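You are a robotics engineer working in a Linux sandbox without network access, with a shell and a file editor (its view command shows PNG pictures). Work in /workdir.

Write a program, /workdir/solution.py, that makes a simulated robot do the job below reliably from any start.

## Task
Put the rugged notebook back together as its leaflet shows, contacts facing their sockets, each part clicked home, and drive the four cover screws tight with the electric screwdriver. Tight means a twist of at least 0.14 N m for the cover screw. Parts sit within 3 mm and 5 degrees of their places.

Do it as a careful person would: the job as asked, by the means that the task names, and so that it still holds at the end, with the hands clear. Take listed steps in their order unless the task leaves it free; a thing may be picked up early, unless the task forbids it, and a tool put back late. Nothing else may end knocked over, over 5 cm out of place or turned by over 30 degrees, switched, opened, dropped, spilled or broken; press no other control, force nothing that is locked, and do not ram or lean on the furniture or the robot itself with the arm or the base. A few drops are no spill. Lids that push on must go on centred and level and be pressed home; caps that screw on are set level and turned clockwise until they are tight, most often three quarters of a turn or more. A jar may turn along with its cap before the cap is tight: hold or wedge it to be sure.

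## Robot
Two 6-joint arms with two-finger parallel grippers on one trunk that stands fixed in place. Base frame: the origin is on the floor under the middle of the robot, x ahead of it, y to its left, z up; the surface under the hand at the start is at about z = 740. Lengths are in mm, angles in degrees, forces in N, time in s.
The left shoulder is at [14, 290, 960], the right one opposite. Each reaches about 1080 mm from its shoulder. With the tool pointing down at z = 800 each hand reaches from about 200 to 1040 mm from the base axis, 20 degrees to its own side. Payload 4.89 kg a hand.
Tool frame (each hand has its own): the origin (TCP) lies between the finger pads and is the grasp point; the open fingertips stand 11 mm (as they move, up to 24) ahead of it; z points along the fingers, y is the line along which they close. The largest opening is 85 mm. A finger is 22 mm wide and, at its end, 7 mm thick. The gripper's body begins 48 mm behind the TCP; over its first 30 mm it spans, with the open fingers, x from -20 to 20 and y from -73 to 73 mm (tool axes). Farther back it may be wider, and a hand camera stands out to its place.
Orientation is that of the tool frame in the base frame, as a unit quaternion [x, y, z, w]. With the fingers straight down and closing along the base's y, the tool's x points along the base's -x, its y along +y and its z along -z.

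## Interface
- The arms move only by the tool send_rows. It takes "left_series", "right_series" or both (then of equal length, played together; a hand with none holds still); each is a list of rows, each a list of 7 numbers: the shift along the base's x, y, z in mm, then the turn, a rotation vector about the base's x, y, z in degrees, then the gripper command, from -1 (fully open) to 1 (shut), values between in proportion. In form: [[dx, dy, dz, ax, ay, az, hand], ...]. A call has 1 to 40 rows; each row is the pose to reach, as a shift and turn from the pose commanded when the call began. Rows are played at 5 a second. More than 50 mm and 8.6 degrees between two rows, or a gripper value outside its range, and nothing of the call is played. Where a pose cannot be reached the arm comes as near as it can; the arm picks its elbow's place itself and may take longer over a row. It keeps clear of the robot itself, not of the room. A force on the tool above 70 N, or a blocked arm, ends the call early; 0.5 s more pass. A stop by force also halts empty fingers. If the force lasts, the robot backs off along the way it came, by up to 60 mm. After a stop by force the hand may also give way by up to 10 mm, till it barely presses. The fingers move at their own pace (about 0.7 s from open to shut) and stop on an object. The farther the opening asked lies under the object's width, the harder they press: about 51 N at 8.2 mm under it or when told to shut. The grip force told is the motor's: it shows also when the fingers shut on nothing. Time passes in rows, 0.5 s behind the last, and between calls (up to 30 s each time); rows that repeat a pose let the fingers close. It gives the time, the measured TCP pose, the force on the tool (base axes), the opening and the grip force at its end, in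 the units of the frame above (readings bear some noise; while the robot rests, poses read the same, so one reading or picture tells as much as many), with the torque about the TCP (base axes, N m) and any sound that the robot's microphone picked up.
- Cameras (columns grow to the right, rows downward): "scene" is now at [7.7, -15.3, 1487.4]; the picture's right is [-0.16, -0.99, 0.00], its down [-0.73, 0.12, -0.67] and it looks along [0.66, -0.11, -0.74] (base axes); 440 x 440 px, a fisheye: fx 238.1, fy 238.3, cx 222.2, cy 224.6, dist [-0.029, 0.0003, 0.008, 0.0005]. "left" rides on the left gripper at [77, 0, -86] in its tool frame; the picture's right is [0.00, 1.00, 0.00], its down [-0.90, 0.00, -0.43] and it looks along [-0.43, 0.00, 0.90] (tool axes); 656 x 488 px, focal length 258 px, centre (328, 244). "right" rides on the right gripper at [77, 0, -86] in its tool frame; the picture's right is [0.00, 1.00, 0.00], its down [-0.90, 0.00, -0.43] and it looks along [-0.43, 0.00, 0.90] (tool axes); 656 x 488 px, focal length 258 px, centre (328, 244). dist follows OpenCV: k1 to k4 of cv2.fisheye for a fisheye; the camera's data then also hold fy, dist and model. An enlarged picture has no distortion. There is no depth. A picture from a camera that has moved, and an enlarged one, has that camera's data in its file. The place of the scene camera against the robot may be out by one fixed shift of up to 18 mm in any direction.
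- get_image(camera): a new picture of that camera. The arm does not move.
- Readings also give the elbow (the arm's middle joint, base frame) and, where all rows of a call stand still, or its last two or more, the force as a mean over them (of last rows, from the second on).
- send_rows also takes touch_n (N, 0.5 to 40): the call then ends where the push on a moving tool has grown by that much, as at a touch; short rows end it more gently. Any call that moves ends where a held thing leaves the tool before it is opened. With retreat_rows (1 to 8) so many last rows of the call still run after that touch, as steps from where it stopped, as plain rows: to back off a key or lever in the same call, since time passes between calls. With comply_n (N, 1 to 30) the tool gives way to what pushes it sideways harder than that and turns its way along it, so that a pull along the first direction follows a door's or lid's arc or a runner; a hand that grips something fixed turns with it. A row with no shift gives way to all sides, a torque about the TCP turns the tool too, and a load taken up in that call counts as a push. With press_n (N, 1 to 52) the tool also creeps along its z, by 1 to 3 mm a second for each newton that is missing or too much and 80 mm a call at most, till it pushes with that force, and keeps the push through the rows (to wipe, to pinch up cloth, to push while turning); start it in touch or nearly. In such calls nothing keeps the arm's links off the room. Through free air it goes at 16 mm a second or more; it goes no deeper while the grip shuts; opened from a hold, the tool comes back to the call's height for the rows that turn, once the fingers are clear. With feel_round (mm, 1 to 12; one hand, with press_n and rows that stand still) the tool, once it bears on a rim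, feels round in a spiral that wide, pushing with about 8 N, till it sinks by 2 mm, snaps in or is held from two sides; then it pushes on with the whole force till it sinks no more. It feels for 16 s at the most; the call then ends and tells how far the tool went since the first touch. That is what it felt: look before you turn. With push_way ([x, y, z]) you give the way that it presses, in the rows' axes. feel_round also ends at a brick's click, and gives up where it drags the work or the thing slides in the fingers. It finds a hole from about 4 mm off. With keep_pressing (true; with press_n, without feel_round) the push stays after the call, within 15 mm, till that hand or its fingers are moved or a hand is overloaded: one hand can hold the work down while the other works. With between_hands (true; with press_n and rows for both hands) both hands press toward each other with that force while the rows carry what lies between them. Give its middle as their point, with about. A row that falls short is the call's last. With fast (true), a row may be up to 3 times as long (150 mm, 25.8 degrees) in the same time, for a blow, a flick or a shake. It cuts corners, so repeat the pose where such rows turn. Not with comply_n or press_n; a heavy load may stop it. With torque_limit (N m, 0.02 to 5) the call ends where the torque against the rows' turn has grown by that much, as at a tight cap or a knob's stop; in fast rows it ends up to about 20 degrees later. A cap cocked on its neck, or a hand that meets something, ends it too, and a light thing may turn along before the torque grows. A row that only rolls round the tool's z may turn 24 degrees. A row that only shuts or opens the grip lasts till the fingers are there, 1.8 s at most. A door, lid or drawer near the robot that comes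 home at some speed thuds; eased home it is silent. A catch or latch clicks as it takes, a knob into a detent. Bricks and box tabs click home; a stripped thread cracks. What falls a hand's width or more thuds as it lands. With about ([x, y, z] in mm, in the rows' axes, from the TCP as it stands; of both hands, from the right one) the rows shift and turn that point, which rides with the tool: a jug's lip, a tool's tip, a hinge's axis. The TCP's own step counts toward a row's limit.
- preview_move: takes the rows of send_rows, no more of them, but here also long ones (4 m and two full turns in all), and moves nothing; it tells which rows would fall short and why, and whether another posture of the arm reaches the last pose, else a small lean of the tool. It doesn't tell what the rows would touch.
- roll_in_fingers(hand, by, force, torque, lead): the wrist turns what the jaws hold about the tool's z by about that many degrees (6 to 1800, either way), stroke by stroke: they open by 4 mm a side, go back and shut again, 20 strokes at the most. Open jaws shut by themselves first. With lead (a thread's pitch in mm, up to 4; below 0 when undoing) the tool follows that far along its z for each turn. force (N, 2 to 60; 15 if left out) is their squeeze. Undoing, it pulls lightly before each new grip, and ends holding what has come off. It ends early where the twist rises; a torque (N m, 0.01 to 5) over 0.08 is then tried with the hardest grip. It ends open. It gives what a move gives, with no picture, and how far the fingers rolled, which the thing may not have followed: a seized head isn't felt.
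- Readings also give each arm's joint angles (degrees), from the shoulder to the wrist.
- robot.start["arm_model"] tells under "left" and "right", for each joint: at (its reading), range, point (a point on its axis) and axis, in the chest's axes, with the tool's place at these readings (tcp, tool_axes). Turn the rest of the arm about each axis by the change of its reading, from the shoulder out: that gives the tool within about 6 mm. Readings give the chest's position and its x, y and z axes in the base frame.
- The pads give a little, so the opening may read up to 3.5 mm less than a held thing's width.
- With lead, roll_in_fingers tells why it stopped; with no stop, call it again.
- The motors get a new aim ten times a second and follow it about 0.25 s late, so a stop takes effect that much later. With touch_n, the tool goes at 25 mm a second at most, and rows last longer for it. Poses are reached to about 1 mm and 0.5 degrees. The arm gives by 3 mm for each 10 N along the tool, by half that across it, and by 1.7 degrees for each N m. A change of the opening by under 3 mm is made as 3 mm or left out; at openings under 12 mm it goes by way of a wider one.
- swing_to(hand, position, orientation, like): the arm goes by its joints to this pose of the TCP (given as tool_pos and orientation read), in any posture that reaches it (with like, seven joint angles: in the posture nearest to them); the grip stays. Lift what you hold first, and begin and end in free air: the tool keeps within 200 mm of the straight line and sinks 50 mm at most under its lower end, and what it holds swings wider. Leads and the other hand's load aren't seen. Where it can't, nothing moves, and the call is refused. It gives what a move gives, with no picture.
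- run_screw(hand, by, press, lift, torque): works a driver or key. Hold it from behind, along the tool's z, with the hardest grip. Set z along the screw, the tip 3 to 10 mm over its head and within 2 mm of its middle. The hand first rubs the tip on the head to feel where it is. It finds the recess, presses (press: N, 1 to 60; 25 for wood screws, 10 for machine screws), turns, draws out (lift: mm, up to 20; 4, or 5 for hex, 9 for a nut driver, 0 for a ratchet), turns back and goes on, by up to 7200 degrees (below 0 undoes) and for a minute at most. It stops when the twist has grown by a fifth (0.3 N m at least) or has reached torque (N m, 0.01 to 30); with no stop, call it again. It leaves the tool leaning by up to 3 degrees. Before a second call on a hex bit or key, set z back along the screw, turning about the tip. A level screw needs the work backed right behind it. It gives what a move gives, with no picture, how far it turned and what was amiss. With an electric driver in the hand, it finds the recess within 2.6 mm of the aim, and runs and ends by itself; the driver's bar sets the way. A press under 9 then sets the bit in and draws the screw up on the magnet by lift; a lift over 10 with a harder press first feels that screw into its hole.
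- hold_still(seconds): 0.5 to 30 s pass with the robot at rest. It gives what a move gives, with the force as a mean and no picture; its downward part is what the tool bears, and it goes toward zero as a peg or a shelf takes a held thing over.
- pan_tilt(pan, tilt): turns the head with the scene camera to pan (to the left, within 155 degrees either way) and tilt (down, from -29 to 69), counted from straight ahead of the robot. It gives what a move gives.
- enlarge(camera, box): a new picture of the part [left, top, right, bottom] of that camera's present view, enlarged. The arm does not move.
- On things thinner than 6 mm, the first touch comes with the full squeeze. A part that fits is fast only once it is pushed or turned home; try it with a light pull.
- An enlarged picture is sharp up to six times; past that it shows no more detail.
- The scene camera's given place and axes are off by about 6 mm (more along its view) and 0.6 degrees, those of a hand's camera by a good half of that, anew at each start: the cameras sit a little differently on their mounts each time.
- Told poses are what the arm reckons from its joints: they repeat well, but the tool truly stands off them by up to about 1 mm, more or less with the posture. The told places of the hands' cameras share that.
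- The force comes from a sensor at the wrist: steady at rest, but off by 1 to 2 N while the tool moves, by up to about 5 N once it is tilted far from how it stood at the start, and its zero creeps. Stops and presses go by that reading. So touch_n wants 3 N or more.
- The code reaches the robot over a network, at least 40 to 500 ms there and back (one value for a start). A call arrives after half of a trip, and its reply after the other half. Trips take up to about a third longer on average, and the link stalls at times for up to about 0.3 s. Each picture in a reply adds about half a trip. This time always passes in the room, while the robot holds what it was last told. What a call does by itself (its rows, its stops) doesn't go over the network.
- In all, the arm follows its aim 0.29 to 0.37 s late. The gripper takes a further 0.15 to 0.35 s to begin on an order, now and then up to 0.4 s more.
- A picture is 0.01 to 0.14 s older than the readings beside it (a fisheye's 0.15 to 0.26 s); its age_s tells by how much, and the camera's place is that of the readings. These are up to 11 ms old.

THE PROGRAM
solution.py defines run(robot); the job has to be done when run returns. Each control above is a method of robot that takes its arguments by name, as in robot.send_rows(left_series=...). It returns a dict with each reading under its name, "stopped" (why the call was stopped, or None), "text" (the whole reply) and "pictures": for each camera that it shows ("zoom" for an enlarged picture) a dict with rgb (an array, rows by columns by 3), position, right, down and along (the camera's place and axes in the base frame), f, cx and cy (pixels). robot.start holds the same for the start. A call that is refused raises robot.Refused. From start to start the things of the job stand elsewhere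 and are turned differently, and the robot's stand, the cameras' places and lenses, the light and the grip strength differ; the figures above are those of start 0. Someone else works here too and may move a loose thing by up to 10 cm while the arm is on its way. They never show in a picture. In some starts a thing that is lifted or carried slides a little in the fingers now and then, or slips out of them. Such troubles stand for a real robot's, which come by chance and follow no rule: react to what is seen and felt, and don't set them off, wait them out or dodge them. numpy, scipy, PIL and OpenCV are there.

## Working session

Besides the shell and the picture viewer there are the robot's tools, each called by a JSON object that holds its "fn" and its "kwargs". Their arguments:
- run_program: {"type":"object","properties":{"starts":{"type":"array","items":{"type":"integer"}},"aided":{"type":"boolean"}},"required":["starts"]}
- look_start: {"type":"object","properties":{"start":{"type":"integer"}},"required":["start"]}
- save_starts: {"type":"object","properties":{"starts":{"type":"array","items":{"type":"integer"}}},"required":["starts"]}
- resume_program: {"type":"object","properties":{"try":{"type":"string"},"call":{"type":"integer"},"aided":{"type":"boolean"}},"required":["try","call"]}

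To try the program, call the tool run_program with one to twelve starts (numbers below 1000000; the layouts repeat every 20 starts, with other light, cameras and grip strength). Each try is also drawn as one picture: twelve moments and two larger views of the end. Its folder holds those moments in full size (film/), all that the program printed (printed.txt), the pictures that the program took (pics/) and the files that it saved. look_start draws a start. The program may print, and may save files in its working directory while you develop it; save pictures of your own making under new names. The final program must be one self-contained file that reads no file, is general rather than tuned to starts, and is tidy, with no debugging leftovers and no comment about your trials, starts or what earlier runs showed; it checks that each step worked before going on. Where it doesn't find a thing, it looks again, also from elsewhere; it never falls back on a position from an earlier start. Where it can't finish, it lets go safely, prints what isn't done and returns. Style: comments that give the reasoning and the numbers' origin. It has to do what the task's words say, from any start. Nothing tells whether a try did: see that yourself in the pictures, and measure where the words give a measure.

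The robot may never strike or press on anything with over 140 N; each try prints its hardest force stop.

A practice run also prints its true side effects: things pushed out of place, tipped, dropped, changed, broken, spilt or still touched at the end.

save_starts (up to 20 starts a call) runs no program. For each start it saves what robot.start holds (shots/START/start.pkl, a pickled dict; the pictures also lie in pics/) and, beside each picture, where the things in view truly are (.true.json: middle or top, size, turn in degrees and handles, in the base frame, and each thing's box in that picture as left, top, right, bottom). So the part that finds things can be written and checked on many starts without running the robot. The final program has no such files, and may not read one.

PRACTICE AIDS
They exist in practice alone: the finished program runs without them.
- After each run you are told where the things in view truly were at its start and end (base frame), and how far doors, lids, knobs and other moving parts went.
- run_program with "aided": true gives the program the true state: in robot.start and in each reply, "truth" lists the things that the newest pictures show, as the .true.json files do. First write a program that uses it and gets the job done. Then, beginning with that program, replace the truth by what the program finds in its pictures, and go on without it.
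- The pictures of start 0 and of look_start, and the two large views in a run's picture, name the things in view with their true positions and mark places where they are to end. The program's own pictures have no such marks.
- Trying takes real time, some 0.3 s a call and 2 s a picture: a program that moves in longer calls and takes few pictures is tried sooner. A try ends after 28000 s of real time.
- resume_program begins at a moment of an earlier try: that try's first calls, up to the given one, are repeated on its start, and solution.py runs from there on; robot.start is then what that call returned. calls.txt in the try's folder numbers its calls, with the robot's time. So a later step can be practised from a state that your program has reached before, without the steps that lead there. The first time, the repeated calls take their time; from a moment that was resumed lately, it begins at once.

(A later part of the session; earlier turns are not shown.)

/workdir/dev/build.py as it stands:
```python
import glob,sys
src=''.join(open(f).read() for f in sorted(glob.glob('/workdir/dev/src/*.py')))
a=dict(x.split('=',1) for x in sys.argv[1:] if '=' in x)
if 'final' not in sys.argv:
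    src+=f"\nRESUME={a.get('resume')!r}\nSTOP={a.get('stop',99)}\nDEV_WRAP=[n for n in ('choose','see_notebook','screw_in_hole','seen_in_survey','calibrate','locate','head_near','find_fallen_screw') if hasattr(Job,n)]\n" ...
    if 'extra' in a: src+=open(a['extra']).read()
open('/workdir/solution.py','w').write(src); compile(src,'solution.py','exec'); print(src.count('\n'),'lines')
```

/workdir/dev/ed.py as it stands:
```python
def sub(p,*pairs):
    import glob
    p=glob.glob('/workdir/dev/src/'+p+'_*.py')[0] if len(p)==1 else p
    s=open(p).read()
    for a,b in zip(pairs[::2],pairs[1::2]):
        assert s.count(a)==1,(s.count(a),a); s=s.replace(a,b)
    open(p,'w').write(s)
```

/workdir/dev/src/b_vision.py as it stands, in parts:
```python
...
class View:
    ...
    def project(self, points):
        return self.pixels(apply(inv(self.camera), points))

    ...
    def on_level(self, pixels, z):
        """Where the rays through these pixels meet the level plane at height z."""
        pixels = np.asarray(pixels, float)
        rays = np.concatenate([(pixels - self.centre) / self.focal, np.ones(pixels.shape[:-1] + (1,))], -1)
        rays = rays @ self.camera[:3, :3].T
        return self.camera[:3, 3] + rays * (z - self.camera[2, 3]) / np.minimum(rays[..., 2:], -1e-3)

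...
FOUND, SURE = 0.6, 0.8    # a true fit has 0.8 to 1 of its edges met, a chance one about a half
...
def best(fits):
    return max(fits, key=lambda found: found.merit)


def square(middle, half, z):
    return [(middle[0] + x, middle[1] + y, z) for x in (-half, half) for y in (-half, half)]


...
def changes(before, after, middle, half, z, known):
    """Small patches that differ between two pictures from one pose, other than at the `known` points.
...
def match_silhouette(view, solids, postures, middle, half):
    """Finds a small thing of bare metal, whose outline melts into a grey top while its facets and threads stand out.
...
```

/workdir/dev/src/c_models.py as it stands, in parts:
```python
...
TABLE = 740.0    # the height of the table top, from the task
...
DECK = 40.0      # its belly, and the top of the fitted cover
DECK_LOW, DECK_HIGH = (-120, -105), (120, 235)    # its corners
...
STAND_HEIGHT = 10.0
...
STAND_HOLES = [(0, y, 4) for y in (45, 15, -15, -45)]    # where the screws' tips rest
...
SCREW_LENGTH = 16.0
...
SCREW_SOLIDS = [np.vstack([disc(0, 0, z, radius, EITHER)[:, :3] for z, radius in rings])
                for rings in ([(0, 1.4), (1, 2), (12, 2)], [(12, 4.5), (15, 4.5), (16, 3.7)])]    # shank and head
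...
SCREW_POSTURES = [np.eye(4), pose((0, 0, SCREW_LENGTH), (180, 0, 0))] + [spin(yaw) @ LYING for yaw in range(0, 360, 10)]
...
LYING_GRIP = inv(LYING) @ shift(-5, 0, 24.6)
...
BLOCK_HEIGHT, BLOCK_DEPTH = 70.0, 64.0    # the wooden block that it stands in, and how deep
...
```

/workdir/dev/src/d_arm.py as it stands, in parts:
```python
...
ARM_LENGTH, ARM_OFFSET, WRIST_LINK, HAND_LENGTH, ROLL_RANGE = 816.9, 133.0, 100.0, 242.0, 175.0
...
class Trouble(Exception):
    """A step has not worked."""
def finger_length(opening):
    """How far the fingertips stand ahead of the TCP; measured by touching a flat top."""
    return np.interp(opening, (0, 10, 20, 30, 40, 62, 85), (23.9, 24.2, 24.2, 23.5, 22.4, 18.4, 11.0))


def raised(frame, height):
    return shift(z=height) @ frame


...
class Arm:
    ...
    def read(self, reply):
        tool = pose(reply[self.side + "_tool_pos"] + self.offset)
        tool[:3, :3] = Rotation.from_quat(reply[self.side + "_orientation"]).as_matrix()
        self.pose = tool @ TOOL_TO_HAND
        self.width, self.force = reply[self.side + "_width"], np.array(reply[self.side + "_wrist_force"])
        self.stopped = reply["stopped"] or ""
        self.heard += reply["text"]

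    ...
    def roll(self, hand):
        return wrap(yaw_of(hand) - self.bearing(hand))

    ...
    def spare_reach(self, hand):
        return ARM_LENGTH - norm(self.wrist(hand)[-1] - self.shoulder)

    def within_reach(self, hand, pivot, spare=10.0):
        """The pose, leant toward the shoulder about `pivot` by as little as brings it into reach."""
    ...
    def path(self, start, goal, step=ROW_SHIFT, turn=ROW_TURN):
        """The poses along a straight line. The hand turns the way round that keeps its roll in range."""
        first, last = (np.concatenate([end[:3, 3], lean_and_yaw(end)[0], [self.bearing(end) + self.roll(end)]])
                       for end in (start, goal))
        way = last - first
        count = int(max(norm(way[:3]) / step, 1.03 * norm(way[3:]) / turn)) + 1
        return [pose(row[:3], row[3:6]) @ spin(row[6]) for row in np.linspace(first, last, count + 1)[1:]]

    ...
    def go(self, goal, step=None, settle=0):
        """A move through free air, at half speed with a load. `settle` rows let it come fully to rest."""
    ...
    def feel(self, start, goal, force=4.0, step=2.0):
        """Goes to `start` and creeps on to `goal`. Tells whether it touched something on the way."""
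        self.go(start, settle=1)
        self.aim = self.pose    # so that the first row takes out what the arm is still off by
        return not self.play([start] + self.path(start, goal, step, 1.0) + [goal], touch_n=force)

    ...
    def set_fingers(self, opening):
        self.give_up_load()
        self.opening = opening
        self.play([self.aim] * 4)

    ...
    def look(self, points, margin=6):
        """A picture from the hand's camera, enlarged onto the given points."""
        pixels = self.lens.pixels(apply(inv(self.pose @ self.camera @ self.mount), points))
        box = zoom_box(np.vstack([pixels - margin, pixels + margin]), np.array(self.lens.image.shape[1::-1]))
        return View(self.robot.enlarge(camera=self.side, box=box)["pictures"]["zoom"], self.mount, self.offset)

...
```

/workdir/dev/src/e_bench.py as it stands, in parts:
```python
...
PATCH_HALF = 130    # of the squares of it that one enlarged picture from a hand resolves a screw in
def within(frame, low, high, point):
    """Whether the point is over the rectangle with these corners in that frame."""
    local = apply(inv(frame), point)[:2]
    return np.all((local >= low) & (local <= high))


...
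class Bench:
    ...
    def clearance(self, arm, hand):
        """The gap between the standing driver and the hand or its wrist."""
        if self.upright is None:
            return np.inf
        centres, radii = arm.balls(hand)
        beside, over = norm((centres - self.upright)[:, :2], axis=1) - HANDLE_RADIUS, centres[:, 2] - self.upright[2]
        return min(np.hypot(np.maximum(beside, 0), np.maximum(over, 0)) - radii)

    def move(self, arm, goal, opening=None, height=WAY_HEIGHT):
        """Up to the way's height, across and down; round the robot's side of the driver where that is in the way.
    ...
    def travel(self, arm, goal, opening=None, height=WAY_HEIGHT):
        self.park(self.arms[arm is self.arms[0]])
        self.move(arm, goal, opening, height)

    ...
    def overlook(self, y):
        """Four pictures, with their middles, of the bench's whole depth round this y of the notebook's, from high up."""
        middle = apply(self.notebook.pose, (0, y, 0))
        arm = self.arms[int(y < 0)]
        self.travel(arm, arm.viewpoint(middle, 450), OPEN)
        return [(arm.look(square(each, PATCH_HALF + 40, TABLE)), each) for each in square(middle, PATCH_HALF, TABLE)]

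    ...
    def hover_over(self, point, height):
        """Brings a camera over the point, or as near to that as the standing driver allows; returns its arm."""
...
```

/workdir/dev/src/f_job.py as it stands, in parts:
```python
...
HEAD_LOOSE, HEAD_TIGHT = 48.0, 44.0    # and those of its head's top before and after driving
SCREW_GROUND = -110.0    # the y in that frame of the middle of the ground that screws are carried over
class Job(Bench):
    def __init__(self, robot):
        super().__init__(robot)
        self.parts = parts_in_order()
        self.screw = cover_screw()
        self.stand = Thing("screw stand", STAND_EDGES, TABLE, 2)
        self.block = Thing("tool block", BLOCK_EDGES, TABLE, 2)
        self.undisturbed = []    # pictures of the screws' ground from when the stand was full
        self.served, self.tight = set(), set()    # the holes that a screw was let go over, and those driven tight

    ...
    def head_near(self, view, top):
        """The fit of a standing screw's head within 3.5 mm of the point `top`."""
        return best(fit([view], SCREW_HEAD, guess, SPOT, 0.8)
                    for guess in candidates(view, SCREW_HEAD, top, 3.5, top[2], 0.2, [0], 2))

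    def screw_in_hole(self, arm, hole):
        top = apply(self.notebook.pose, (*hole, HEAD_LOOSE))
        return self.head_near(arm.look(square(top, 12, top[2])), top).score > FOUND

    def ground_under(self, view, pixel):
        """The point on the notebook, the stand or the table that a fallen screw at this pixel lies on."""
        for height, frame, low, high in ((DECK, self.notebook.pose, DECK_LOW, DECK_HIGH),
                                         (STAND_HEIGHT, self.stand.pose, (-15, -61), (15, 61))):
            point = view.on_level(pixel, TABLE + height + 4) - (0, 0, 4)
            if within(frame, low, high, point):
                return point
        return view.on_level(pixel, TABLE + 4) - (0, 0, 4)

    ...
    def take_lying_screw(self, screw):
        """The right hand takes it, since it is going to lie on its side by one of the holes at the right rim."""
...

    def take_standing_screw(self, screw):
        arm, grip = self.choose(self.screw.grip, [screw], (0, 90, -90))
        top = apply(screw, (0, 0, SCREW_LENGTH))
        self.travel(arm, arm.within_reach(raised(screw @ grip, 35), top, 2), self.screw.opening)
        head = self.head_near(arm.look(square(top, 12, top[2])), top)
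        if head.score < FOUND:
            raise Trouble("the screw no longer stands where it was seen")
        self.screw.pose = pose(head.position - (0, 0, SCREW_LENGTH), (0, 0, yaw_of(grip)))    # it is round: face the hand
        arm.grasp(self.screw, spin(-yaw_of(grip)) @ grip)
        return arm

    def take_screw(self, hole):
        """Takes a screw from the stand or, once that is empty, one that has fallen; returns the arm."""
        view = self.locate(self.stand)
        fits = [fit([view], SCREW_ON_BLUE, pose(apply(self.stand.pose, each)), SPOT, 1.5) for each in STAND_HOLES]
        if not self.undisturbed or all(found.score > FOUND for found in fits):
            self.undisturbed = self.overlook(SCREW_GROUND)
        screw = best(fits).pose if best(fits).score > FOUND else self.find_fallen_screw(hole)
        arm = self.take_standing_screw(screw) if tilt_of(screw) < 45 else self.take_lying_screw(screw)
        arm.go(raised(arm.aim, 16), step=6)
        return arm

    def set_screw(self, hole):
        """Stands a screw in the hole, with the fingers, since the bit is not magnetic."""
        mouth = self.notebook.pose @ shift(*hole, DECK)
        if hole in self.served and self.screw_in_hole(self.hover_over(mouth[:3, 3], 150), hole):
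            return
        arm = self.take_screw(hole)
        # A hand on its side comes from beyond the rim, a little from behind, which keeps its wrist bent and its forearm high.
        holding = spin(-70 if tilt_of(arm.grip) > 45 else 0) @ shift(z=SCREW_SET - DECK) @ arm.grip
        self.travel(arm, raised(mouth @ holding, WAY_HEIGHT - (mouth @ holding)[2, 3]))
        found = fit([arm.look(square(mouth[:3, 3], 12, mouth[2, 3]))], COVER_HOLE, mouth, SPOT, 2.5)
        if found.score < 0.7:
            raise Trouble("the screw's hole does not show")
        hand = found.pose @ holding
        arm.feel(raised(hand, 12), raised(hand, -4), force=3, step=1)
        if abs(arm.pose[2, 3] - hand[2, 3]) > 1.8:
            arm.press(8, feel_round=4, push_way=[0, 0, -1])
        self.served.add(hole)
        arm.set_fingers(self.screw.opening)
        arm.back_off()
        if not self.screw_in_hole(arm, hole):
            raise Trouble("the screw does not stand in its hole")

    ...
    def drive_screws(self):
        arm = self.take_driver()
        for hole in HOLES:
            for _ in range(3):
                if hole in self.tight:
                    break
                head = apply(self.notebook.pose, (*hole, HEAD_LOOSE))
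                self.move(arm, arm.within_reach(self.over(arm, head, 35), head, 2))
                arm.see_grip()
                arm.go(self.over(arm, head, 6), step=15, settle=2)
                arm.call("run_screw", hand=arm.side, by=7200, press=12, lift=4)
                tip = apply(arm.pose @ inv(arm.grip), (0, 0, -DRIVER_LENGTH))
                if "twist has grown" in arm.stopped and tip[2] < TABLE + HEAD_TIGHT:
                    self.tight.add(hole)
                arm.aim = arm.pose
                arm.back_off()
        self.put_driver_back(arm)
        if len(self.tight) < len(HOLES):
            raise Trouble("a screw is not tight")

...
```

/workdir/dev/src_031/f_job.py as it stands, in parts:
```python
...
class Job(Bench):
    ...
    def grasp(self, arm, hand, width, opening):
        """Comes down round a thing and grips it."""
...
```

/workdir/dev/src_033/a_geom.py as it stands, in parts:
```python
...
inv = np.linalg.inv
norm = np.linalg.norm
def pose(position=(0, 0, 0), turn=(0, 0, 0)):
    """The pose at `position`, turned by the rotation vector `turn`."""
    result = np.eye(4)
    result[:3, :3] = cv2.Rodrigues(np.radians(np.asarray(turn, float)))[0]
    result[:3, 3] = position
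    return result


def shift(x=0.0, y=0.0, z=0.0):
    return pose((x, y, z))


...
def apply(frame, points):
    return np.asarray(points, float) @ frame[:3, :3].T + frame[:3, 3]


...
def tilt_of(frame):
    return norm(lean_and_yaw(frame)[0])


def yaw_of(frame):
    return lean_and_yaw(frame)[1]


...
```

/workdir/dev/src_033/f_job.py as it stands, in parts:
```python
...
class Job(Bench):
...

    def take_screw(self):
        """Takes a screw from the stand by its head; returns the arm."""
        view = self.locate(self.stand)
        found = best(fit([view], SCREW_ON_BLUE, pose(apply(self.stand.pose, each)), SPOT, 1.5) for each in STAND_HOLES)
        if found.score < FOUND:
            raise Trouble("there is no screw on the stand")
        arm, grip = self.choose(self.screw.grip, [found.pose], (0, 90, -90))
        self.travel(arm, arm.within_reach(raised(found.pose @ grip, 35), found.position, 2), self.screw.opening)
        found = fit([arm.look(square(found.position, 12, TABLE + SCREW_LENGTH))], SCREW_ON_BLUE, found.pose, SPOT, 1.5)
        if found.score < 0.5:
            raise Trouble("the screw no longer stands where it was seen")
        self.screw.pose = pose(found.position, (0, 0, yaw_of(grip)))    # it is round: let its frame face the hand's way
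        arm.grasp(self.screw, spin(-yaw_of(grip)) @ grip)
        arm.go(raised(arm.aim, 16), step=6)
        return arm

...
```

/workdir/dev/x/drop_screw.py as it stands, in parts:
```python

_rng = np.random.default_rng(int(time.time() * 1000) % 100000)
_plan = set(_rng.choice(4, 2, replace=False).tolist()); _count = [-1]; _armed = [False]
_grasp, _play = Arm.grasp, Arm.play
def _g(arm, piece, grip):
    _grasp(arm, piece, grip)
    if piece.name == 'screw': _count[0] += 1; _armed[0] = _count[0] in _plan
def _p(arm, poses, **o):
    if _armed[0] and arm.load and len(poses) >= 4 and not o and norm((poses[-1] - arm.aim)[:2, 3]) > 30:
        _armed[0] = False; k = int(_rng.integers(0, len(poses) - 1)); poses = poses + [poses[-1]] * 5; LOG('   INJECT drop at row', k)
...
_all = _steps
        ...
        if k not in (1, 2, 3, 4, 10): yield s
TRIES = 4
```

View /tmp/a.png

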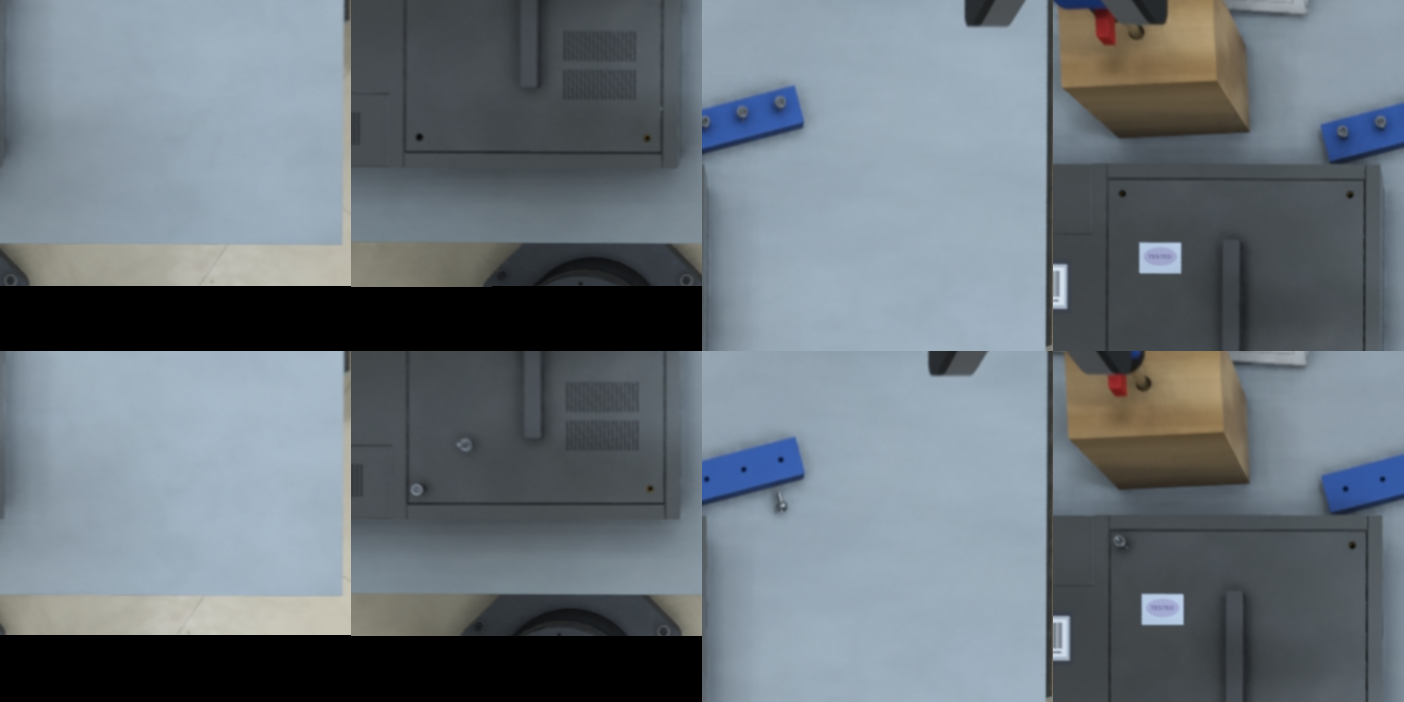

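```bash
cd /workdir; cat > /tmp/e.py <<'E'
import sys; sys.path.insert(0,'/workdir/dev')
from ed import sub
s=open('/workdir/dev/src/f_job.py').read()
a=s.index('    def ground_under'); b=s.index('    def take_standing_screw')
new='''    def blocks(self):
        """What a fallen screw may lie on or against, as a frame, two corners and a height each; the two wide tops first."""
        notebook = self.notebook.pose
        return [(notebook, DECK_LOW, DECK_HIGH, DECK),
                (self.stand.pose, (-15, -61), (15, 61), STAND_HEIGHT),
                (notebook, (-62, -7), (62, 7), DECK + 11),            # the cover's handle
                (self.driver.pose, (-53, -53), (53, 53), BLOCK_HEIGHT),    # the tool block, whichever way it is turned
                *((notebook @ shift(*hole), (-5, -5), (5, 5), HEAD_LOOSE) for hole in self.served)]

    def ground_under(self, view, pixel):
        """The point on the notebook, the stand or the table that a fallen screw at this pixel lies on."""
        for frame, low, high, height in self.blocks()[:2]:
            point = view.on_level(pixel, TABLE + height + 4) - (0, 0, 4)
            if within(frame, low, high, point):
                return point
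        return view.on_level(pixel, TABLE + 4) - (0, 0, 4)

    def room(self, arm, hand, opening):
        """The mm to spare, in the arm's reach and round the fingers, with the fingertips on the ground."""
        gaps = [arm.spare_reach(hand) + 1, self.clearance(arm, hand) + 10]    # the balls allow for wide open fingers
        for frame, low, high, height in self.blocks():
            rise = TABLE + height - hand[2, 3] + finger_length(opening)
            if rise > 3:    # the fingers, 22 by 7 at their ends, grow stouter toward the hand
                outline = np.mgrid[-1:1:5j, -1:1:9j, :1].reshape(3, -1).T * (11 + rise / 16, opening / 2 + 7 + rise / 2, 0)
                local = apply(inv(frame) @ hand, outline)[:, :2]
                gaps.append(np.maximum(low - local, local - high).max(1).min())
        return min(gaps)

    def find_fallen_screw(self):
        """The pose of a screw that has fallen. It shows by what has changed since the stand was full."""
        heads = [apply(self.notebook.pose, (*hole, HEAD_LOOSE)) for hole in self.served]
        known = [*heads, *apply(self.stand.pose, np.add(STAND_HOLES, (0, 0, 10)))]
        spots = [(plain, self.ground_under(view, pixel))
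                 for (before, middle), (view, _) in zip(self.undisturbed, self.overlook(SCREW_GROUND))
                 for plain, pixel in changes(before, view, middle, PATCH_HALF + 5, TABLE, known)]
        for _, point in sorted(spots, key=lambda spot: -spot[0])[:5]:
            view = self.hover_over(point, 170).look(square(point, 30, point[2]))
            score, screw = match_silhouette(view, SCREW_SOLIDS, SCREW_POSTURES, point, 10)
            middle = apply(screw, (0, 0, 12))
            if score < 0.3 or any(norm((head - middle)[:2]) < 7 for head in heads):    # a screw has 0.35 to 0.55
                continue
            if 45 < tilt_of(screw) < 135:
                return screw
            # On its tip or on its head it has much the same outline; the recess tells.
            head = self.head_near(view, view.on_level(view.project(apply(screw, (0, 0, 14))), point[2] + 14) + (0, 0, 2))
            if head.score > 0.68:
                return head.pose @ shift(z=-SCREW_LENGTH)
            return pose(view.on_level(view.project(middle), point[2] + 4) + (0, 0, SCREW_LENGTH - 4), (180, 0, 0))
        raise Trouble("the stand is empty and no fallen screw is to be seen")

    def roomiest(self, point, opening, asides=(0,)):
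        """The spare mm, the arm and the hand's pose with most room for fingertips on the ground at this point."""
        options = [(arm, pose(point, (0, 0, yaw)) @ shift(aside, 0, finger_length(opening)))
                   for arm in self.arms for yaw in range(0, 360, 10) for aside in asides]
        options = [(arm, arm.within_reach(hand, point, 1)) for arm, hand in options
                   if abs(arm.roll(hand)) < ROLL_RANGE - 5 and arm.spare_reach(hand) > -40]
        rated = [(min(self.room(arm, hand, opening), 5), arm, hand) for arm, hand in options]
        if not rated or max(each[0] for each in rated) < 0:
            raise Trouble("the fingers have no room where a screw has fallen")
        return max(rated, key=lambda each: each[0] - 0.2 * norm((each[2][:2, 3] - point[:2])) - 0.005 * abs(yaw_of(each[2])))[1:]

    def move_into_the_open(self, point):
        """Pinches the screw at this point in whatever way there is room for, and lays it on a bare part of the cover."""
        opening = SCREW_LENGTH + 9
        arm, hand = self.roomiest(point, opening, range(-10, 11, 2))
        self.travel(arm, arm.within_reach(raised(hand, 50), point, 1), opening)
        arm.feel(raised(hand, 14), raised(hand, -2))
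        arm.go(raised(arm.aim, 1))
        arm.set_fingers(0.0)
        hand = self.notebook.pose @ shift(55, -40, DECK + finger_length(0))
        self.move(arm, raised(hand, 25))
        arm.feel(raised(hand, 10), raised(hand, -2))
        arm.set_fingers(opening)

    def topple(self, point):
        """Brushes the shut fingers over a screw that stands on its head, since it cannot be set in like that."""
        arm, hand = self.roomiest(point, 40)
        start, end = (hand @ shift(0, y, 11) for y in (-17, 6))
        self.travel(arm, raised(start, 30), 0.0)
        arm.set_fingers(0.0)
        if not arm.feel(arm.aim, start):
            arm.feel(start, end)

    def take_fallen_screw(self):
        """Returns the arm that has taken it; None if the screw first had to be laid down in another way."""
        screw = self.find_fallen_screw()
        tilt, arm = tilt_of(screw), self.arms[1]    # the right hand: it will lie on its side beyond the right rim
        foot = apply(screw, (0, 0, 0 if tilt < 45 else 10 if tilt < 135 else SCREW_LENGTH)) - (0, 0, 4 * (45 < tilt < 135))
        hand = screw @ LYING_GRIP if 45 < tilt < 135 else pose(foot) @ shift(z=finger_length(0))
        hand = arm.within_reach(hand, foot, 1)
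        if tilt > 135:
            self.topple(foot)
        elif self.room(arm, hand, self.screw.opening) < (15 if tilt < 45 else 1.5):
            self.move_into_the_open(foot)
        elif tilt < 45:
            return self.take_standing_screw(screw)
        else:
            self.travel(arm, arm.within_reach(raised(hand, 35), foot, 1), self.screw.opening)
            self.screw.pose = raised(screw, -2)    # so that the fingertips find the ground by touch
            arm.grasp(self.screw, inv(screw) @ hand)
            arm.grip = inv(screw) @ hand
            return arm
        return None

'''
s=s[:a]+new+s[b:]
open('/workdir/dev/src/f_job.py','w').write(s)
sub('f','''    def take_screw(self, hole):''','''    def take_screw(self):''',
'''        screw = best(fits).pose if best(fits).score > FOUND else self.find_fallen_screw(hole)
        arm = self.take_standing_screw(screw) if tilt_of(screw) < 45 else self.take_lying_screw(screw)
        arm.go(raised(arm.aim, 16), step=6)
        return arm
''','''        for _ in range(3):
            arm = self.take_standing_screw(best(fits).pose) if best(fits).score > FOUND else self.take_fallen_screw()
            if arm:
                arm.go(raised(arm.aim, 16), step=6)
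                return arm
        raise Trouble("a fallen screw does not lie so that it can be taken")
''',
'''        if hole in self.served and self.screw_in_hole(self.hover_over(mouth[:3, 3], 150), hole):
            return
        arm = self.take_screw(hole)
''','''        if hole in self.served and self.screw_in_hole(self.hover_over(mouth[:3, 3], 150), hole):
            return
        self.served.discard(hole)
        arm = self.take_screw()
''',
'''        hand = found.pose @ holding
''','''        hand = found.pose @ holding
        self.served.add(hole)
''',
'''        self.served.add(hole)
        arm.set_fingers(self.screw.opening)
''','''        arm.set_fingers(self.screw.opening)
''','# the holes that a screw was let go over, and those driven tight','# the holes that a screw was brought to, and those driven tight')
E
python3 /tmp/e.py; python3 dev/build.py extra=dev/x/drop_screw.py; sed -i 's/^TRIES = 4/TRIES = 5/' dev/x/drop_screw.py; sed -i "s/'find_fallen_screw') if/'find_fallen_screw','roomiest','topple','move_into_the_open') if/" dev/build.py;  python3 dev/build.py extra=dev/x/drop_screw.py
```

```text
1552 lines
1552 lines
```

{"fn": "run_program", "kwargs": {"starts": [5,7,1,2,4,8,9,12], "aided": true}}

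```text
start 5: the program ran to its end; ended at 546 s after 352 calls; force stops 0; side effects: lap tools tipped; lap tools power was pushed out of place; lap tools was pushed out of place; picture: runs/037_start5/film.png
truly, at the start (base frame, mm): short memory module middle [799.0, 294.0, 756.0], turned -104.0 degrees; tabbed hard disk middle [806.0, 483.0, 749.0], turned -121.0 degrees; flat battery pack middle [525.0, 382.0, 748.0], turned -99.0 degrees; modular optical drive middle [653.0, 370.0, 771.0], turned -177.0 degrees; vented base cover middle [564.0, -231.0, 747.0], turned 177.0 degrees; cover screw middle [896.0, -105.0, 752.0], turned -90.0 degrees; cover screw middle [896.0, -135.0, 752.0], turned -90.0 degrees; foam block middle [653.0, 372.0, 749.0], turned -87.0 degrees; foam rib middle [799.0, 294.0, 747.0], turned -104.0 degrees; rugged notebook middle [640.0, 80.0, 765.0], turned -90.0 degrees; electric cross screwdriver middle [836.0, 46.0, 899.0], turned -82.0 degrees; way bar (green end pushed in: it drives in; red: o middle [831.0, 45.0, 848.0], slid to 5.0 (shut -5.0, open 5.0); leaflet middle [982.0, 358.0, 873.0], turned -92.0 degrees; heat sink middle [730.0, 605.0, 760.0], turned -90.0 degrees; cooler fan middle [590.0, 605.0, 748.0], turned -90.0 degrees; electric cross screwdriver shaft middle [836.0, 46.0, 795.0], turned to 0.0 degrees (shut 0.0, open 360.0)
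truly, at the end (base frame, mm): short memory module middle [799.0, 294.0, 756.0], turned -104.0 degrees; tabbed hard disk middle [806.0, 483.0, 749.0], turned -121.0 degrees; flat battery pack middle [525.0, 382.0, 748.0], turned -99.0 degrees; modular optical drive middle [653.0, 370.0, 771.0], turned -177.0 degrees; vented base cover middle [640.0, 15.0, 784.0], turned -90.0 degrees; cover screw middle [738.0, -68.0, 780.0], turned -169.0 degrees; cover screw middle [738.0, 98.0, 780.0], turned -90.0 degrees; cover screw middle [542.0, 97.0, 780.0], turned -89.0 degrees; cover screw middle [771.0, -46.0, 743.0], turned -2.0 degrees; stick holder middle [520.0, 660.0, 747.0], turned -90.0 degrees; cooler fan middle [590.0, 605.0, 748.0], turned -90.0 degrees; thumb nut middle [600.0, 700.0, 755.0], turned -90.0 degrees; processor middle [530.0, 760.0, 755.0], turned -90.0 degrees; processor rest middle [530.0, 760.0, 746.0], turned -90.0 degrees; heat sink middle [730.0, 605.0, 760.0], turned -90.0 degrees; long memory module middle [730.0, 696.0, 765.0], turned -90.0 degrees
truly, parts that move: way bar (green end pushed in: it drives in; red: o slides from -5 (shut) to 5 (open) mm: 5 at the start, 5 to 5 on the way, 5 at the end; electric cross screwdriver shaft turns from 0 (shut) to 360 (open) degrees: 0 at the start, 0 to 0 on the way, -0 at the end
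Trouble in setting screw 1 in its hole: the screw slipped out of the fingers.
Trouble in setting screw 3 in its hole: the screw slipped out of the fingers.
Trouble in setting screw 3 in its hole: the screw does not stand in its hole.
Trouble in setting screw 4 in its hole: the stand is empty and no fallen screw is to be seen.
Trouble in setting screw 4 in its hole: the stand is empty and no fallen screw is to be seen.
Trouble in setting screw 4 in its hole: the stand is empty and no fallen screw is to be seen.
Trouble in setting screw 4 in its hole: the stand is empty and no fallen screw is to be seen.
Trouble in setting screw 4 in its hole: the stand is empty and no fallen screw is to be seen.
Not done: setting screw 4 in its hole.

start 7: the program ran to its end; ended at 338 s after 207 calls; force stops 0; side effects: none; picture: runs/037_start7/film.png
truly, at the start (base frame, mm): short memory module middle [673.0, 323.0, 756.0], turned -70.0 degrees; tabbed hard disk middle [642.0, 462.0, 749.0], turned -97.0 degrees; flat battery pack middle [381.0, 441.0, 748.0], turned 89.0 degrees; modular optical drive middle [498.0, 405.0, 771.0], turned -173.0 degrees; vented base cover middle [442.0, -250.0, 747.0], turned -12.0 degrees; cover screw middle [670.0, -97.0, 752.0], turned -105.0 degrees; cover screw middle [662.0, -126.0, 752.0], turned -105.0 degrees; cover screw middle [654.0, -155.0, 752.0], turned -105.0 degrees; cover screw middle [647.0, -184.0, 752.0], turned -105.0 degrees; foam rib middle [673.0, 323.0, 747.0], turned -70.0 degrees; leaflet middle [834.0, 267.0, 873.0], turned -91.0 degrees; blue screw stand middle [658.0, -140.0, 745.0], turned -105.0 degrees; electric cross screwdriver middle [674.0, 103.0, 899.0], turned -90.0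 degrees; heat sink middle [580.0, 605.0, 760.0], turned -90.0 degrees; way bar (green end pushed in: it drives in; red: o middle [670.0, 103.0, 848.0], slid to 5.0 (shut -5.0, open 5.0); rugged notebook middle [490.0, 80.0, 765.0], turned -90.0 degrees
truly, at the end (base frame, mm): short memory module middle [673.0, 323.0, 756.0], turned -70.0 degrees; tabbed hard disk middle [642.0, 462.0, 749.0], turned -97.0 degrees; flat battery pack middle [381.0, 441.0, 748.0], turned 89.0 degrees; modular optical drive middle [498.0, 405.0, 771.0], turned -173.0 degrees; vented base cover middle [490.0, 15.0, 784.0], turned -90.0 degrees; cover screw middle [588.0, -68.0, 780.0], turned 37.0 degrees; cover screw middle [392.0, -68.0, 780.0], turned 66.0 degrees; cooler fan middle [440.0, 605.0, 748.0], turned -90.0 degrees; stick holder middle [370.0, 660.0, 747.0], turned -90.0 degrees; heat sink middle [580.0, 605.0, 760.0], turned -90.0 degrees; long memory module middle [580.0, 696.0, 765.0], turned -90.0 degrees; yellow power lead middle [590.0, -505.0, 743.0]; long memory module middle [580.0, 722.0, 765.0], turned -90.0 degrees; long memory module middle [580.0, 748.0, 765.0], turned -90.0 degrees; memory holder middle [580.0, 735.0, 746.0], turned -90.0 degrees; long memory module middle [580.0, 774.0, 765.0], turned -90.0 degrees
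truly, parts that move: way bar (green end pushed in: it drives in; red: o slides from -5 (shut) to 5 (open) mm: 5 at the start, 5 to 5 on the way, 5 at the end; electric cross screwdriver shaft turns from 0 (shut) to 360 (open) degrees: 0 at the start, 0 to 0 on the way, 0 at the end
Trouble in setting screw 3 in its hole: the screw slipped out of the fingers.
Trouble in setting screw 3 in its hole: the screw slipped out of the fingers.
The notebook is back together.

start 1: the program ran to its end; ended at 348 s after 221 calls; force stops 0; side effects: none; picture: runs/037_start1/film.png
truly, at the start (base frame, mm): short memory module middle [793.0, 285.0, 756.0], turned -75.0 degrees; tabbed hard disk middle [745.0, 421.0, 749.0], turned -95.0 degrees; flat battery pack middle [489.0, 392.0, 748.0], turned -83.0 degrees; modular optical drive middle [618.0, 421.0, 771.0], turned -179.0 degrees; vented base cover middle [536.0, -219.0, 747.0], turned -91.0 degrees; cover screw middle [681.0, -201.0, 752.0], turned -90.0 degrees; cover screw middle [681.0, -231.0, 752.0], turned -90.0 degrees; cover screw middle [681.0, -261.0, 752.0], turned -90.0 degrees; cover screw middle [682.0, -291.0, 752.0], turned -90.0 degrees; electric cross screwdriver middle [790.0, 90.0, 899.0], turned -79.0 degrees; blue screw stand middle [681.0, -246.0, 745.0], turned -90.0 degrees; rugged notebook middle [590.0, 80.0, 765.0], turned -90.0 degrees; electric cross screwdriver shaft middle [791.0, 90.0, 795.0], turned to 0.0 degrees (shut 0.0, open 360.0); yellow power lead middle [690.0, -505.0, 743.0]; foam rib middle [793.0, 285.0, 747.0], turned -75.0 degrees; yellow power plug middle [795.0, -445.0, 745.0], turned -90.0 degrees
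truly, at the end (base frame, mm): short memory module middle [793.0, 285.0, 756.0], turned -75.0 degrees; tabbed hard disk middle [745.0, 421.0, 749.0], turned -95.0 degrees; flat battery pack middle [489.0, 392.0, 748.0], turned -83.0 degrees; modular optical drive middle [618.0, 421.0, 771.0], turned -179.0 degrees; vented base cover middle [590.0, 15.0, 784.0], turned -90.0 degrees; cover screw middle [688.0, -68.0, 780.0], turned -87.0 degrees; cover screw middle [688.0, 98.0, 780.0], turned -89.0 degrees; cover screw middle [688.0, 72.0, 788.0], turned 64.0 degrees; boot stick middle [470.0, 660.0, 767.0], turned -90.0 degrees; stick holder middle [470.0, 660.0, 747.0], turned -90.0 degrees; cooler fan middle [540.0, 605.0, 748.0], turned -90.0 degrees; processor middle [480.0, 760.0, 755.0], turned -90.0 degrees; processor rest middle [480.0, 760.0, 746.0], turned -90.0 degrees; heat sink middle [680.0, 605.0, 760.0], turned -90.0 degrees; long memory module middle [680.0, 696.0, 765.0], turned -90.0 degrees; yellow power lead middle [690.0, -505.0, 743.0]
truly, parts that move: electric cross screwdriver shaft turns from 0 (shut) to 360 (open) degrees: 0 at the start, 0 to 0 on the way, 0 at the end; way bar (green end pushed in: it drives in; red: o slides from -5 (shut) to 5 (open) mm: 5 at the start, 5 to 5 on the way, 5 at the end
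Trouble in setting screw 2 in its hole: the screw slipped out of the fingers.
Trouble in setting screw 3 in its hole: the screw slipped out of the fingers.
Trouble in setting screw 4 in its hole: it lies out of reach.
Trouble in setting screw 4 in its hole: it lies out of reach.
Trouble in setting screw 4 in its hole: it lies out of reach.
Trouble in setting screw 4 in its hole: it lies out of reach.
Trouble in setting screw 4 in its hole: it lies out of reach.
Not done: setting screw 4 in its hole.

start 2: the program ran to its end; ended at 813 s after 497 calls; force stops 0; side effects: none; picture: runs/037_start2/film.png
truly, at the start (base frame, mm): short memory module middle [864.0, 134.0, 756.0], turned -80.0 degrees; tabbed hard disk middle [851.0, 291.0, 749.0], turned -9.0 degrees; flat battery pack middle [588.0, 168.0, 748.0], turned -86.0 degrees; modular optical drive middle [705.0, 182.0, 771.0], turned 180.0 degrees; vented base cover middle [664.0, -412.0, 747.0], turned -91.0 degrees; cover screw middle [812.0, -357.0, 752.0], turned -88.0 degrees; cover screw middle [813.0, -387.0, 752.0], turned -88.0 degrees; foam block middle [705.0, 185.0, 749.0], turned -90.0 degrees; rugged notebook middle [690.0, -120.0, 765.0], turned -90.0 degrees; cooler fan middle [640.0, 405.0, 748.0], turned -90.0 degrees; boot stick middle [570.0, 460.0, 767.0], turned -90.0 degrees; foam rib middle [864.0, 134.0, 747.0], turned -80.0 degrees; blue screw stand middle [814.0, -402.0, 745.0], turned -88.0 degrees; stick holder middle [570.0, 460.0, 747.0], turned -90.0 degrees; electric cross screwdriver middle [874.0, -126.0, 899.0], turned -88.0 degrees; heat sink middle [780.0, 405.0, 760.0], turned -90.0 degrees
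truly, at the end (base frame, mm): short memory module middle [864.0, 134.0, 756.0], turned -80.0 degrees; tabbed hard disk middle [851.0, 291.0, 749.0], turned -9.0 degrees; flat battery pack middle [588.0, 168.0, 748.0], turned -86.0 degrees; modular optical drive middle [705.0, 182.0, 771.0], turned 180.0 degrees; vented base cover middle [690.0, -185.0, 784.0], turned -90.0 degrees; cover screw middle [592.0, -102.0, 780.0], turned -88.0 degrees; cover screw middle [788.0, -268.0, 780.0], turned -172.0 degrees; cover screw middle [744.0, -226.0, 788.0], turned -85.0 degrees; boot stick middle [570.0, 460.0, 767.0], turned -90.0 degrees; processor middle [580.0, 560.0, 755.0], turned -90.0 degrees; processor rest middle [580.0, 560.0, 746.0], turned -90.0 degrees; stick holder middle [570.0, 460.0, 747.0], turned -90.0 degrees; thumb nut middle [650.0, 555.0, 755.0], turned -90.0 degrees; thumb nut middle [650.0, 500.0, 755.0], turned -90.0 degrees; cooler fan middle [640.0, 405.0, 748.0], turned -90.0 degrees; long memory module middle [780.0, 548.0, 765.0], turned -90.0 degrees
truly, parts that move: way bar (green end pushed in: it drives in; red: o slides from -5 (shut) to 5 (open) mm: 5 at the start, 5 to 5 on the way, 5 at the end; electric cross screwdriver shaft turns from 0 (shut) to 360 (open) degrees: 0 at the start, 0 to 0 on the way, 0 at the end
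Trouble in setting screw 2 in its hole: the screw slipped out of the fingers.
Trouble in setting screw 2 in its hole: the screw slipped out of the fingers.
Trouble in setting screw 4 in its hole: a fallen screw does not lie so that it can be taken.
Trouble in setting screw 4 in its hole: a fallen screw does not lie so that it can be taken.
Trouble in setting screw 4 in its hole: a fallen screw does not lie so that it can be taken.
Trouble in setting screw 4 in its hole: a fallen screw does not lie so that it can be taken.
Trouble in setting screw 4 in its hole: a fallen screw does not lie so that it can be taken.
Not done: setting screw 4 in its hole.

start 4: the program ran to its end; ended at 342 s after 205 calls; force stops 0; side effects: none; picture: runs/037_start4/film.png
truly, at the start (base frame, mm): short memory module middle [848.0, 222.0, 756.0], turned -73.0 degrees; tabbed hard disk middle [763.0, 394.0, 749.0], turned -176.0 degrees; flat battery pack middle [584.0, 313.0, 748.0], turned -95.0 degrees; modular optical drive middle [710.0, 252.0, 771.0], turned 178.0 degrees; vented base cover middle [653.0, -355.0, 747.0], turned -25.0 degrees; cover screw middle [871.0, -246.0, 752.0], turned -99.0 degrees; cover screw middle [866.0, -275.0, 752.0], turned -99.0 degrees; electric cross screwdriver middle [884.0, -36.0, 899.0], turned -70.0 degrees; blue screw stand middle [873.0, -231.0, 745.0], turned -99.0 degrees; way bar (green end pushed in: it drives in; red: o middle [879.0, -38.0, 848.0], slid to 5.0 (shut -5.0, open 5.0); cooler fan middle [640.0, 505.0, 748.0], turned -90.0 degrees; boot stick middle [570.0, 560.0, 767.0], turned -90.0 degrees; electric cross screwdriver shaft middle [884.0, -36.0, 795.0], turned to 0.0 degrees (shut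 0.0, open 360.0); rugged notebook middle [690.0, -20.0, 765.0], turned -90.0 degrees; foam rib middle [848.0, 222.0, 747.0], turned -73.0 degrees; tool block middle [884.0, -36.0, 775.0], turned -70.0 degrees
truly, at the end (base frame, mm): short memory module middle [848.0, 222.0, 756.0], turned -73.0 degrees; tabbed hard disk middle [763.0, 394.0, 749.0], turned -176.0 degrees; flat battery pack middle [584.0, 313.0, 748.0], turned -95.0 degrees; modular optical drive middle [710.0, 252.0, 771.0], turned 178.0 degrees; vented base cover middle [690.0, -84.0, 784.0], turned -90.0 degrees; cover screw middle [592.0, -167.0, 780.0], turned 125.0 degrees; cover screw middle [788.0, -167.0, 780.0], turned 153.0 degrees; cover screw middle [788.0, -1.0, 780.0], turned -99.0 degrees; boot stick middle [570.0, 560.0, 767.0], turned -90.0 degrees; stick holder middle [570.0, 560.0, 747.0], turned -90.0 degrees; processor middle [580.0, 660.0, 755.0], turned -90.0 degrees; processor rest middle [580.0, 660.0, 746.0], turned -90.0 degrees; thumb nut middle [650.0, 600.0, 755.0], turned -90.0 degrees; cooler fan middle [640.0, 505.0, 748.0], turned -90.0 degrees; thumb nut middle [650.0, 655.0, 755.0], turned -90.0 degrees
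truly, parts that move: way bar (green end pushed in: it drives in; red: o slides from -5 (shut) to 5 (open) mm: 5 at the start, 5 to 5 on the way, 5 at the end; electric cross screwdriver shaft turns from 0 (shut) to 360 (open) degrees: 0 at the start, 0 to 0 on the way, 0 at the end
Trouble in setting screw 2 in its hole: the screw slipped out of the fingers.
Trouble in setting screw 2 in its hole: the screw slipped out of the fingers.
The notebook is back together.

start 8: the program ran to its end; ended at 355 s after 215 calls; force stops 0; side effects: none; picture: runs/037_start8/film.png
truly, at the start (base frame, mm): short memory module middle [775.0, 78.0, 756.0], turned -89.0 degrees; tabbed hard disk middle [761.0, 282.0, 749.0], turned -17.0 degrees; flat battery pack middle [465.0, 313.0, 748.0], turned 88.0 degrees; modular optical drive middle [601.0, 215.0, 771.0], turned -168.0 degrees; vented base cover middle [571.0, -367.0, 747.0], turned -97.0 degrees; cover screw middle [793.0, -311.0, 752.0], turned -106.0 degrees; cover screw middle [785.0, -340.0, 752.0], turned -106.0 degrees; cover screw middle [776.0, -369.0, 752.0], turned -106.0 degrees; cover screw middle [768.0, -397.0, 752.0], turned -106.0 degrees; rugged notebook middle [590.0, -70.0, 765.0], turned -90.0 degrees; foam block middle [600.0, 217.0, 749.0], turned -78.0 degrees; electric cross screwdriver middle [782.0, -180.0, 899.0], turned -78.0 degrees; way bar (green end pushed in: it drives in; red: o middle [778.0, -181.0, 848.0], slid to 5.0 (shut -5.0, open 5.0); foam rib middle [775.0, 78.0, 747.0], turned -89.0 degrees; electric cross screwdriver shaft middle [783.0, -180.0, 795.0], turned to 0.0 degrees (shut 0.0, open 360.0); tool block middle [783.0, -180.0,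 775.0], turned -78.0 degrees
truly, at the end (base frame, mm): short memory module middle [775.0, 78.0, 756.0], turned -89.0 degrees; tabbed hard disk middle [761.0, 282.0, 749.0], turned -17.0 degrees; flat battery pack middle [465.0, 313.0, 748.0], turned 88.0 degrees; modular optical drive middle [601.0, 215.0, 771.0], turned -168.0 degrees; vented base cover middle [589.0, -137.0, 784.0], turned -90.0 degrees; cover screw middle [687.0, -220.0, 780.0], turned -54.0 degrees; cover screw middle [687.0, -54.0, 780.0], turned -107.0 degrees; cover screw middle [491.0, -54.0, 780.0], turned -106.0 degrees; cover screw middle [491.0, -220.0, 780.0], turned -175.0 degrees; boot stick middle [470.0, 510.0, 767.0], turned -90.0 degrees; processor middle [480.0, 610.0, 755.0], turned -90.0 degrees; stick holder middle [470.0, 510.0, 747.0], turned -90.0 degrees; processor rest middle [480.0, 610.0, 746.0], turned -90.0 degrees; cooler fan middle [540.0, 455.0, 748.0], turned -90.0 degrees; long memory module middle [680.0, 572.0, 765.0], turned -90.0 degrees; long memory module middle [680.0, 546.0, 765.0], turned -90.0 degrees
truly, parts that move: way bar (green end pushed in: it drives in; red: o slides from -5 (shut) to 5 (open) mm: 5 at the start, 5 to 5 on the way, 5 at the end; electric cross screwdriver shaft turns from 0 (shut) to 360 (open) degrees: 0 at the start, 0 to 0 on the way, 0 at the end
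Trouble in setting screw 1 in its hole: the screw slipped out of the fingers.
Trouble in setting screw 3 in its hole: the screw slipped out of the fingers.
The notebook is back together.

start 9: the program ran to its end; ended at 347 s after 208 calls; force stops 0; side effects: none; picture: runs/037_start9/film.png
truly, at the start (base frame, mm): short memory module middle [638.0, 264.0, 756.0], turned -84.0 degrees; tabbed hard disk middle [655.0, 392.0, 749.0], turned 158.0 degrees; flat battery pack middle [355.0, 248.0, 748.0], turned 77.0 degrees; modular optical drive middle [507.0, 296.0, 771.0], turned 179.0 degrees; vented base cover middle [461.0, -319.0, 747.0], turned -80.0 degrees; cover screw middle [656.0, -263.0, 752.0], turned -72.0 degrees; cover screw middle [665.0, -291.0, 752.0], turned -72.0 degrees; cover screw middle [674.0, -320.0, 752.0], turned -72.0 degrees; cover screw middle [683.0, -348.0, 752.0], turned -72.0 degrees; electric cross screwdriver middle [681.0, -140.0, 899.0], turned -60.0 degrees; way bar (green end pushed in: it drives in; red: o middle [677.0, -142.0, 848.0], slid to 5.0 (shut -5.0, open 5.0); blue screw stand middle [669.0, -305.0, 745.0], turned -72.0 degrees; electric cross screwdriver shaft middle [681.0, -139.0, 795.0], turned to 0.0 degrees (shut 0.0, open 360.0); tool block middle [682.0, -139.0, 775.0], turned -60.0 degrees; rugged notebook middle [490.0, -20.0, 765.0], turned -90.0 degrees; foam rib middle [638.0, 264.0, 747.0], turned -84.0 degrees
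truly, at the end (base frame, mm): short memory module middle [638.0, 264.0, 756.0], turned -84.0 degrees; tabbed hard disk middle [655.0, 392.0, 749.0], turned 158.0 degrees; flat battery pack middle [355.0, 248.0, 748.0], turned 77.0 degrees; modular optical drive middle [507.0, 296.0, 771.0], turned 179.0 degrees; vented base cover middle [490.0, -85.0, 784.0], turned -90.0 degrees; cover screw middle [597.0, -265.0, 743.0], turned -87.0 degrees; cover screw middle [588.0, -2.0, 780.0], turned -72.0 degrees; cover screw middle [392.0, -2.0, 780.0], turned -73.0 degrees; cover screw middle [474.0, -102.0, 783.0], turned -132.0 degrees; blue screw stand middle [669.0, -305.0, 745.0], turned -72.0 degrees; way bar (green end pushed in: it drives in; red: o middle [677.0, -142.0, 848.0], slid to 5.0 (shut -5.0, open 5.0); electric cross screwdriver shaft middle [681.0, -139.0, 795.0], turned to 0.0 degrees (shut 0.0, open 360.0); tool block middle [682.0, -139.0, 775.0], turned -60.0 degrees; electric cross screwdriver middle [681.0, -140.0, 899.0], turned -60.0 degrees; boot stick middle [370.0, 560.0, 767.0], turned -90.0 degrees; rugged notebook middle [490.0, -20.0, 765.0], turned -90.0 degrees
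truly, parts that move: way bar (green end pushed in: it drives in; red: o slides from -5 (shut) to 5 (open) mm: 5 at the start, 5 to 5 on the way, 5 at the end; electric cross screwdriver shaft turns from 0 (shut) to 360 (open) degrees: 0 at the start, 0 to 0 on the way, 0 at the end
Trouble in setting screw 1 in its hole: the screw slipped out of the fingers.
Trouble in setting screw 1 in its hole: the screw slipped out of the fingers.
Trouble in setting screw 3 in its hole: the fingers did not close on the screw.
Trouble in setting screw 3 in its hole: the arm does not get where it is sent.
Trouble in setting screw 3 in its hole: the fingers did not close on the screw.
Trouble in setting screw 3 in its hole: the arm does not get where it is sent.
Trouble in setting screw 3 in its hole: the fingers did not close on the screw.
Trouble in withdrawing: the arm does not get where it is sent.
Not done: setting screw 3 in its hole; setting screw 4 in its hole.

start 12: the program ran to its end; ended at 360 s after 208 calls; force stops 0; side effects: none; picture: runs/037_start12/film.png
truly, at the start (base frame, mm): short memory module middle [832.0, 208.0, 756.0], turned -97.0 degrees; tabbed hard disk middle [845.0, 306.0, 749.0], turned -92.0 degrees; flat battery pack middle [587.0, 380.0, 748.0], turned -93.0 degrees; modular optical drive middle [704.0, 271.0, 771.0], turned -176.0 degrees; vented base cover middle [655.0, -326.0, 747.0], turned -82.0 degrees; foam block middle [703.0, 274.0, 749.0], turned -86.0 degrees; rugged notebook middle [690.0, -20.0, 765.0], turned -90.0 degrees; electric cross screwdriver middle [909.0, -97.0, 899.0], turned -97.0 degrees; way bar (green end pushed in: it drives in; red: o middle [904.0, -97.0, 848.0], slid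 to 5.0 (shut -5.0, open 5.0); foam rib middle [832.0, 208.0, 747.0], turned -97.0 degrees; electric cross screwdriver shaft middle [909.0, -97.0, 795.0], turned to 0.0 degrees (shut 0.0, open 360.0); tool block middle [910.0, -97.0, 775.0], turned -97.0 degrees
truly, at the end (base frame, mm): short memory module middle [832.0, 208.0, 756.0], turned -97.0 degrees; tabbed hard disk middle [845.0, 306.0, 749.0], turned -92.0 degrees; flat battery pack middle [587.0, 380.0, 748.0], turned -93.0 degrees; modular optical drive middle [704.0, 271.0, 771.0], turned -176.0 degrees; vented base cover middle [690.0, -85.0, 784.0], turned -90.0 degrees; cover screw middle [592.0, -168.0, 780.0], turned 101.0 degrees; boot stick middle [570.0, 560.0, 767.0], turned -90.0 degrees; stick holder middle [570.0, 560.0, 747.0], turned -90.0 degrees; processor middle [580.0, 660.0, 755.0], turned -90.0 degrees; processor rest middle [580.0, 660.0, 746.0], turned -90.0 degrees; thumb nut middle [650.0, 600.0, 755.0], turned -90.0 degrees; cooler fan middle [640.0, 505.0, 748.0], turned -90.0 degrees; thumb nut middle [650.0, 655.0, 755.0], turned -90.0 degrees
truly, parts that move: way bar (green end pushed in: it drives in; red: o slides from -5 (shut) to 5 (open) mm: 5 at the start, 5 to 5 on the way, 5 at the end; electric cross screwdriver shaft turns from 0 (shut) to 360 (open) degrees: 0 at the start, 0 to 0 on the way, 0 at the end
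Trouble in setting screw 1 in its hole: the screw slipped out of the fingers.
Trouble in setting screw 1 in its hole: the screw slipped out of the fingers.
The notebook is back together.
```

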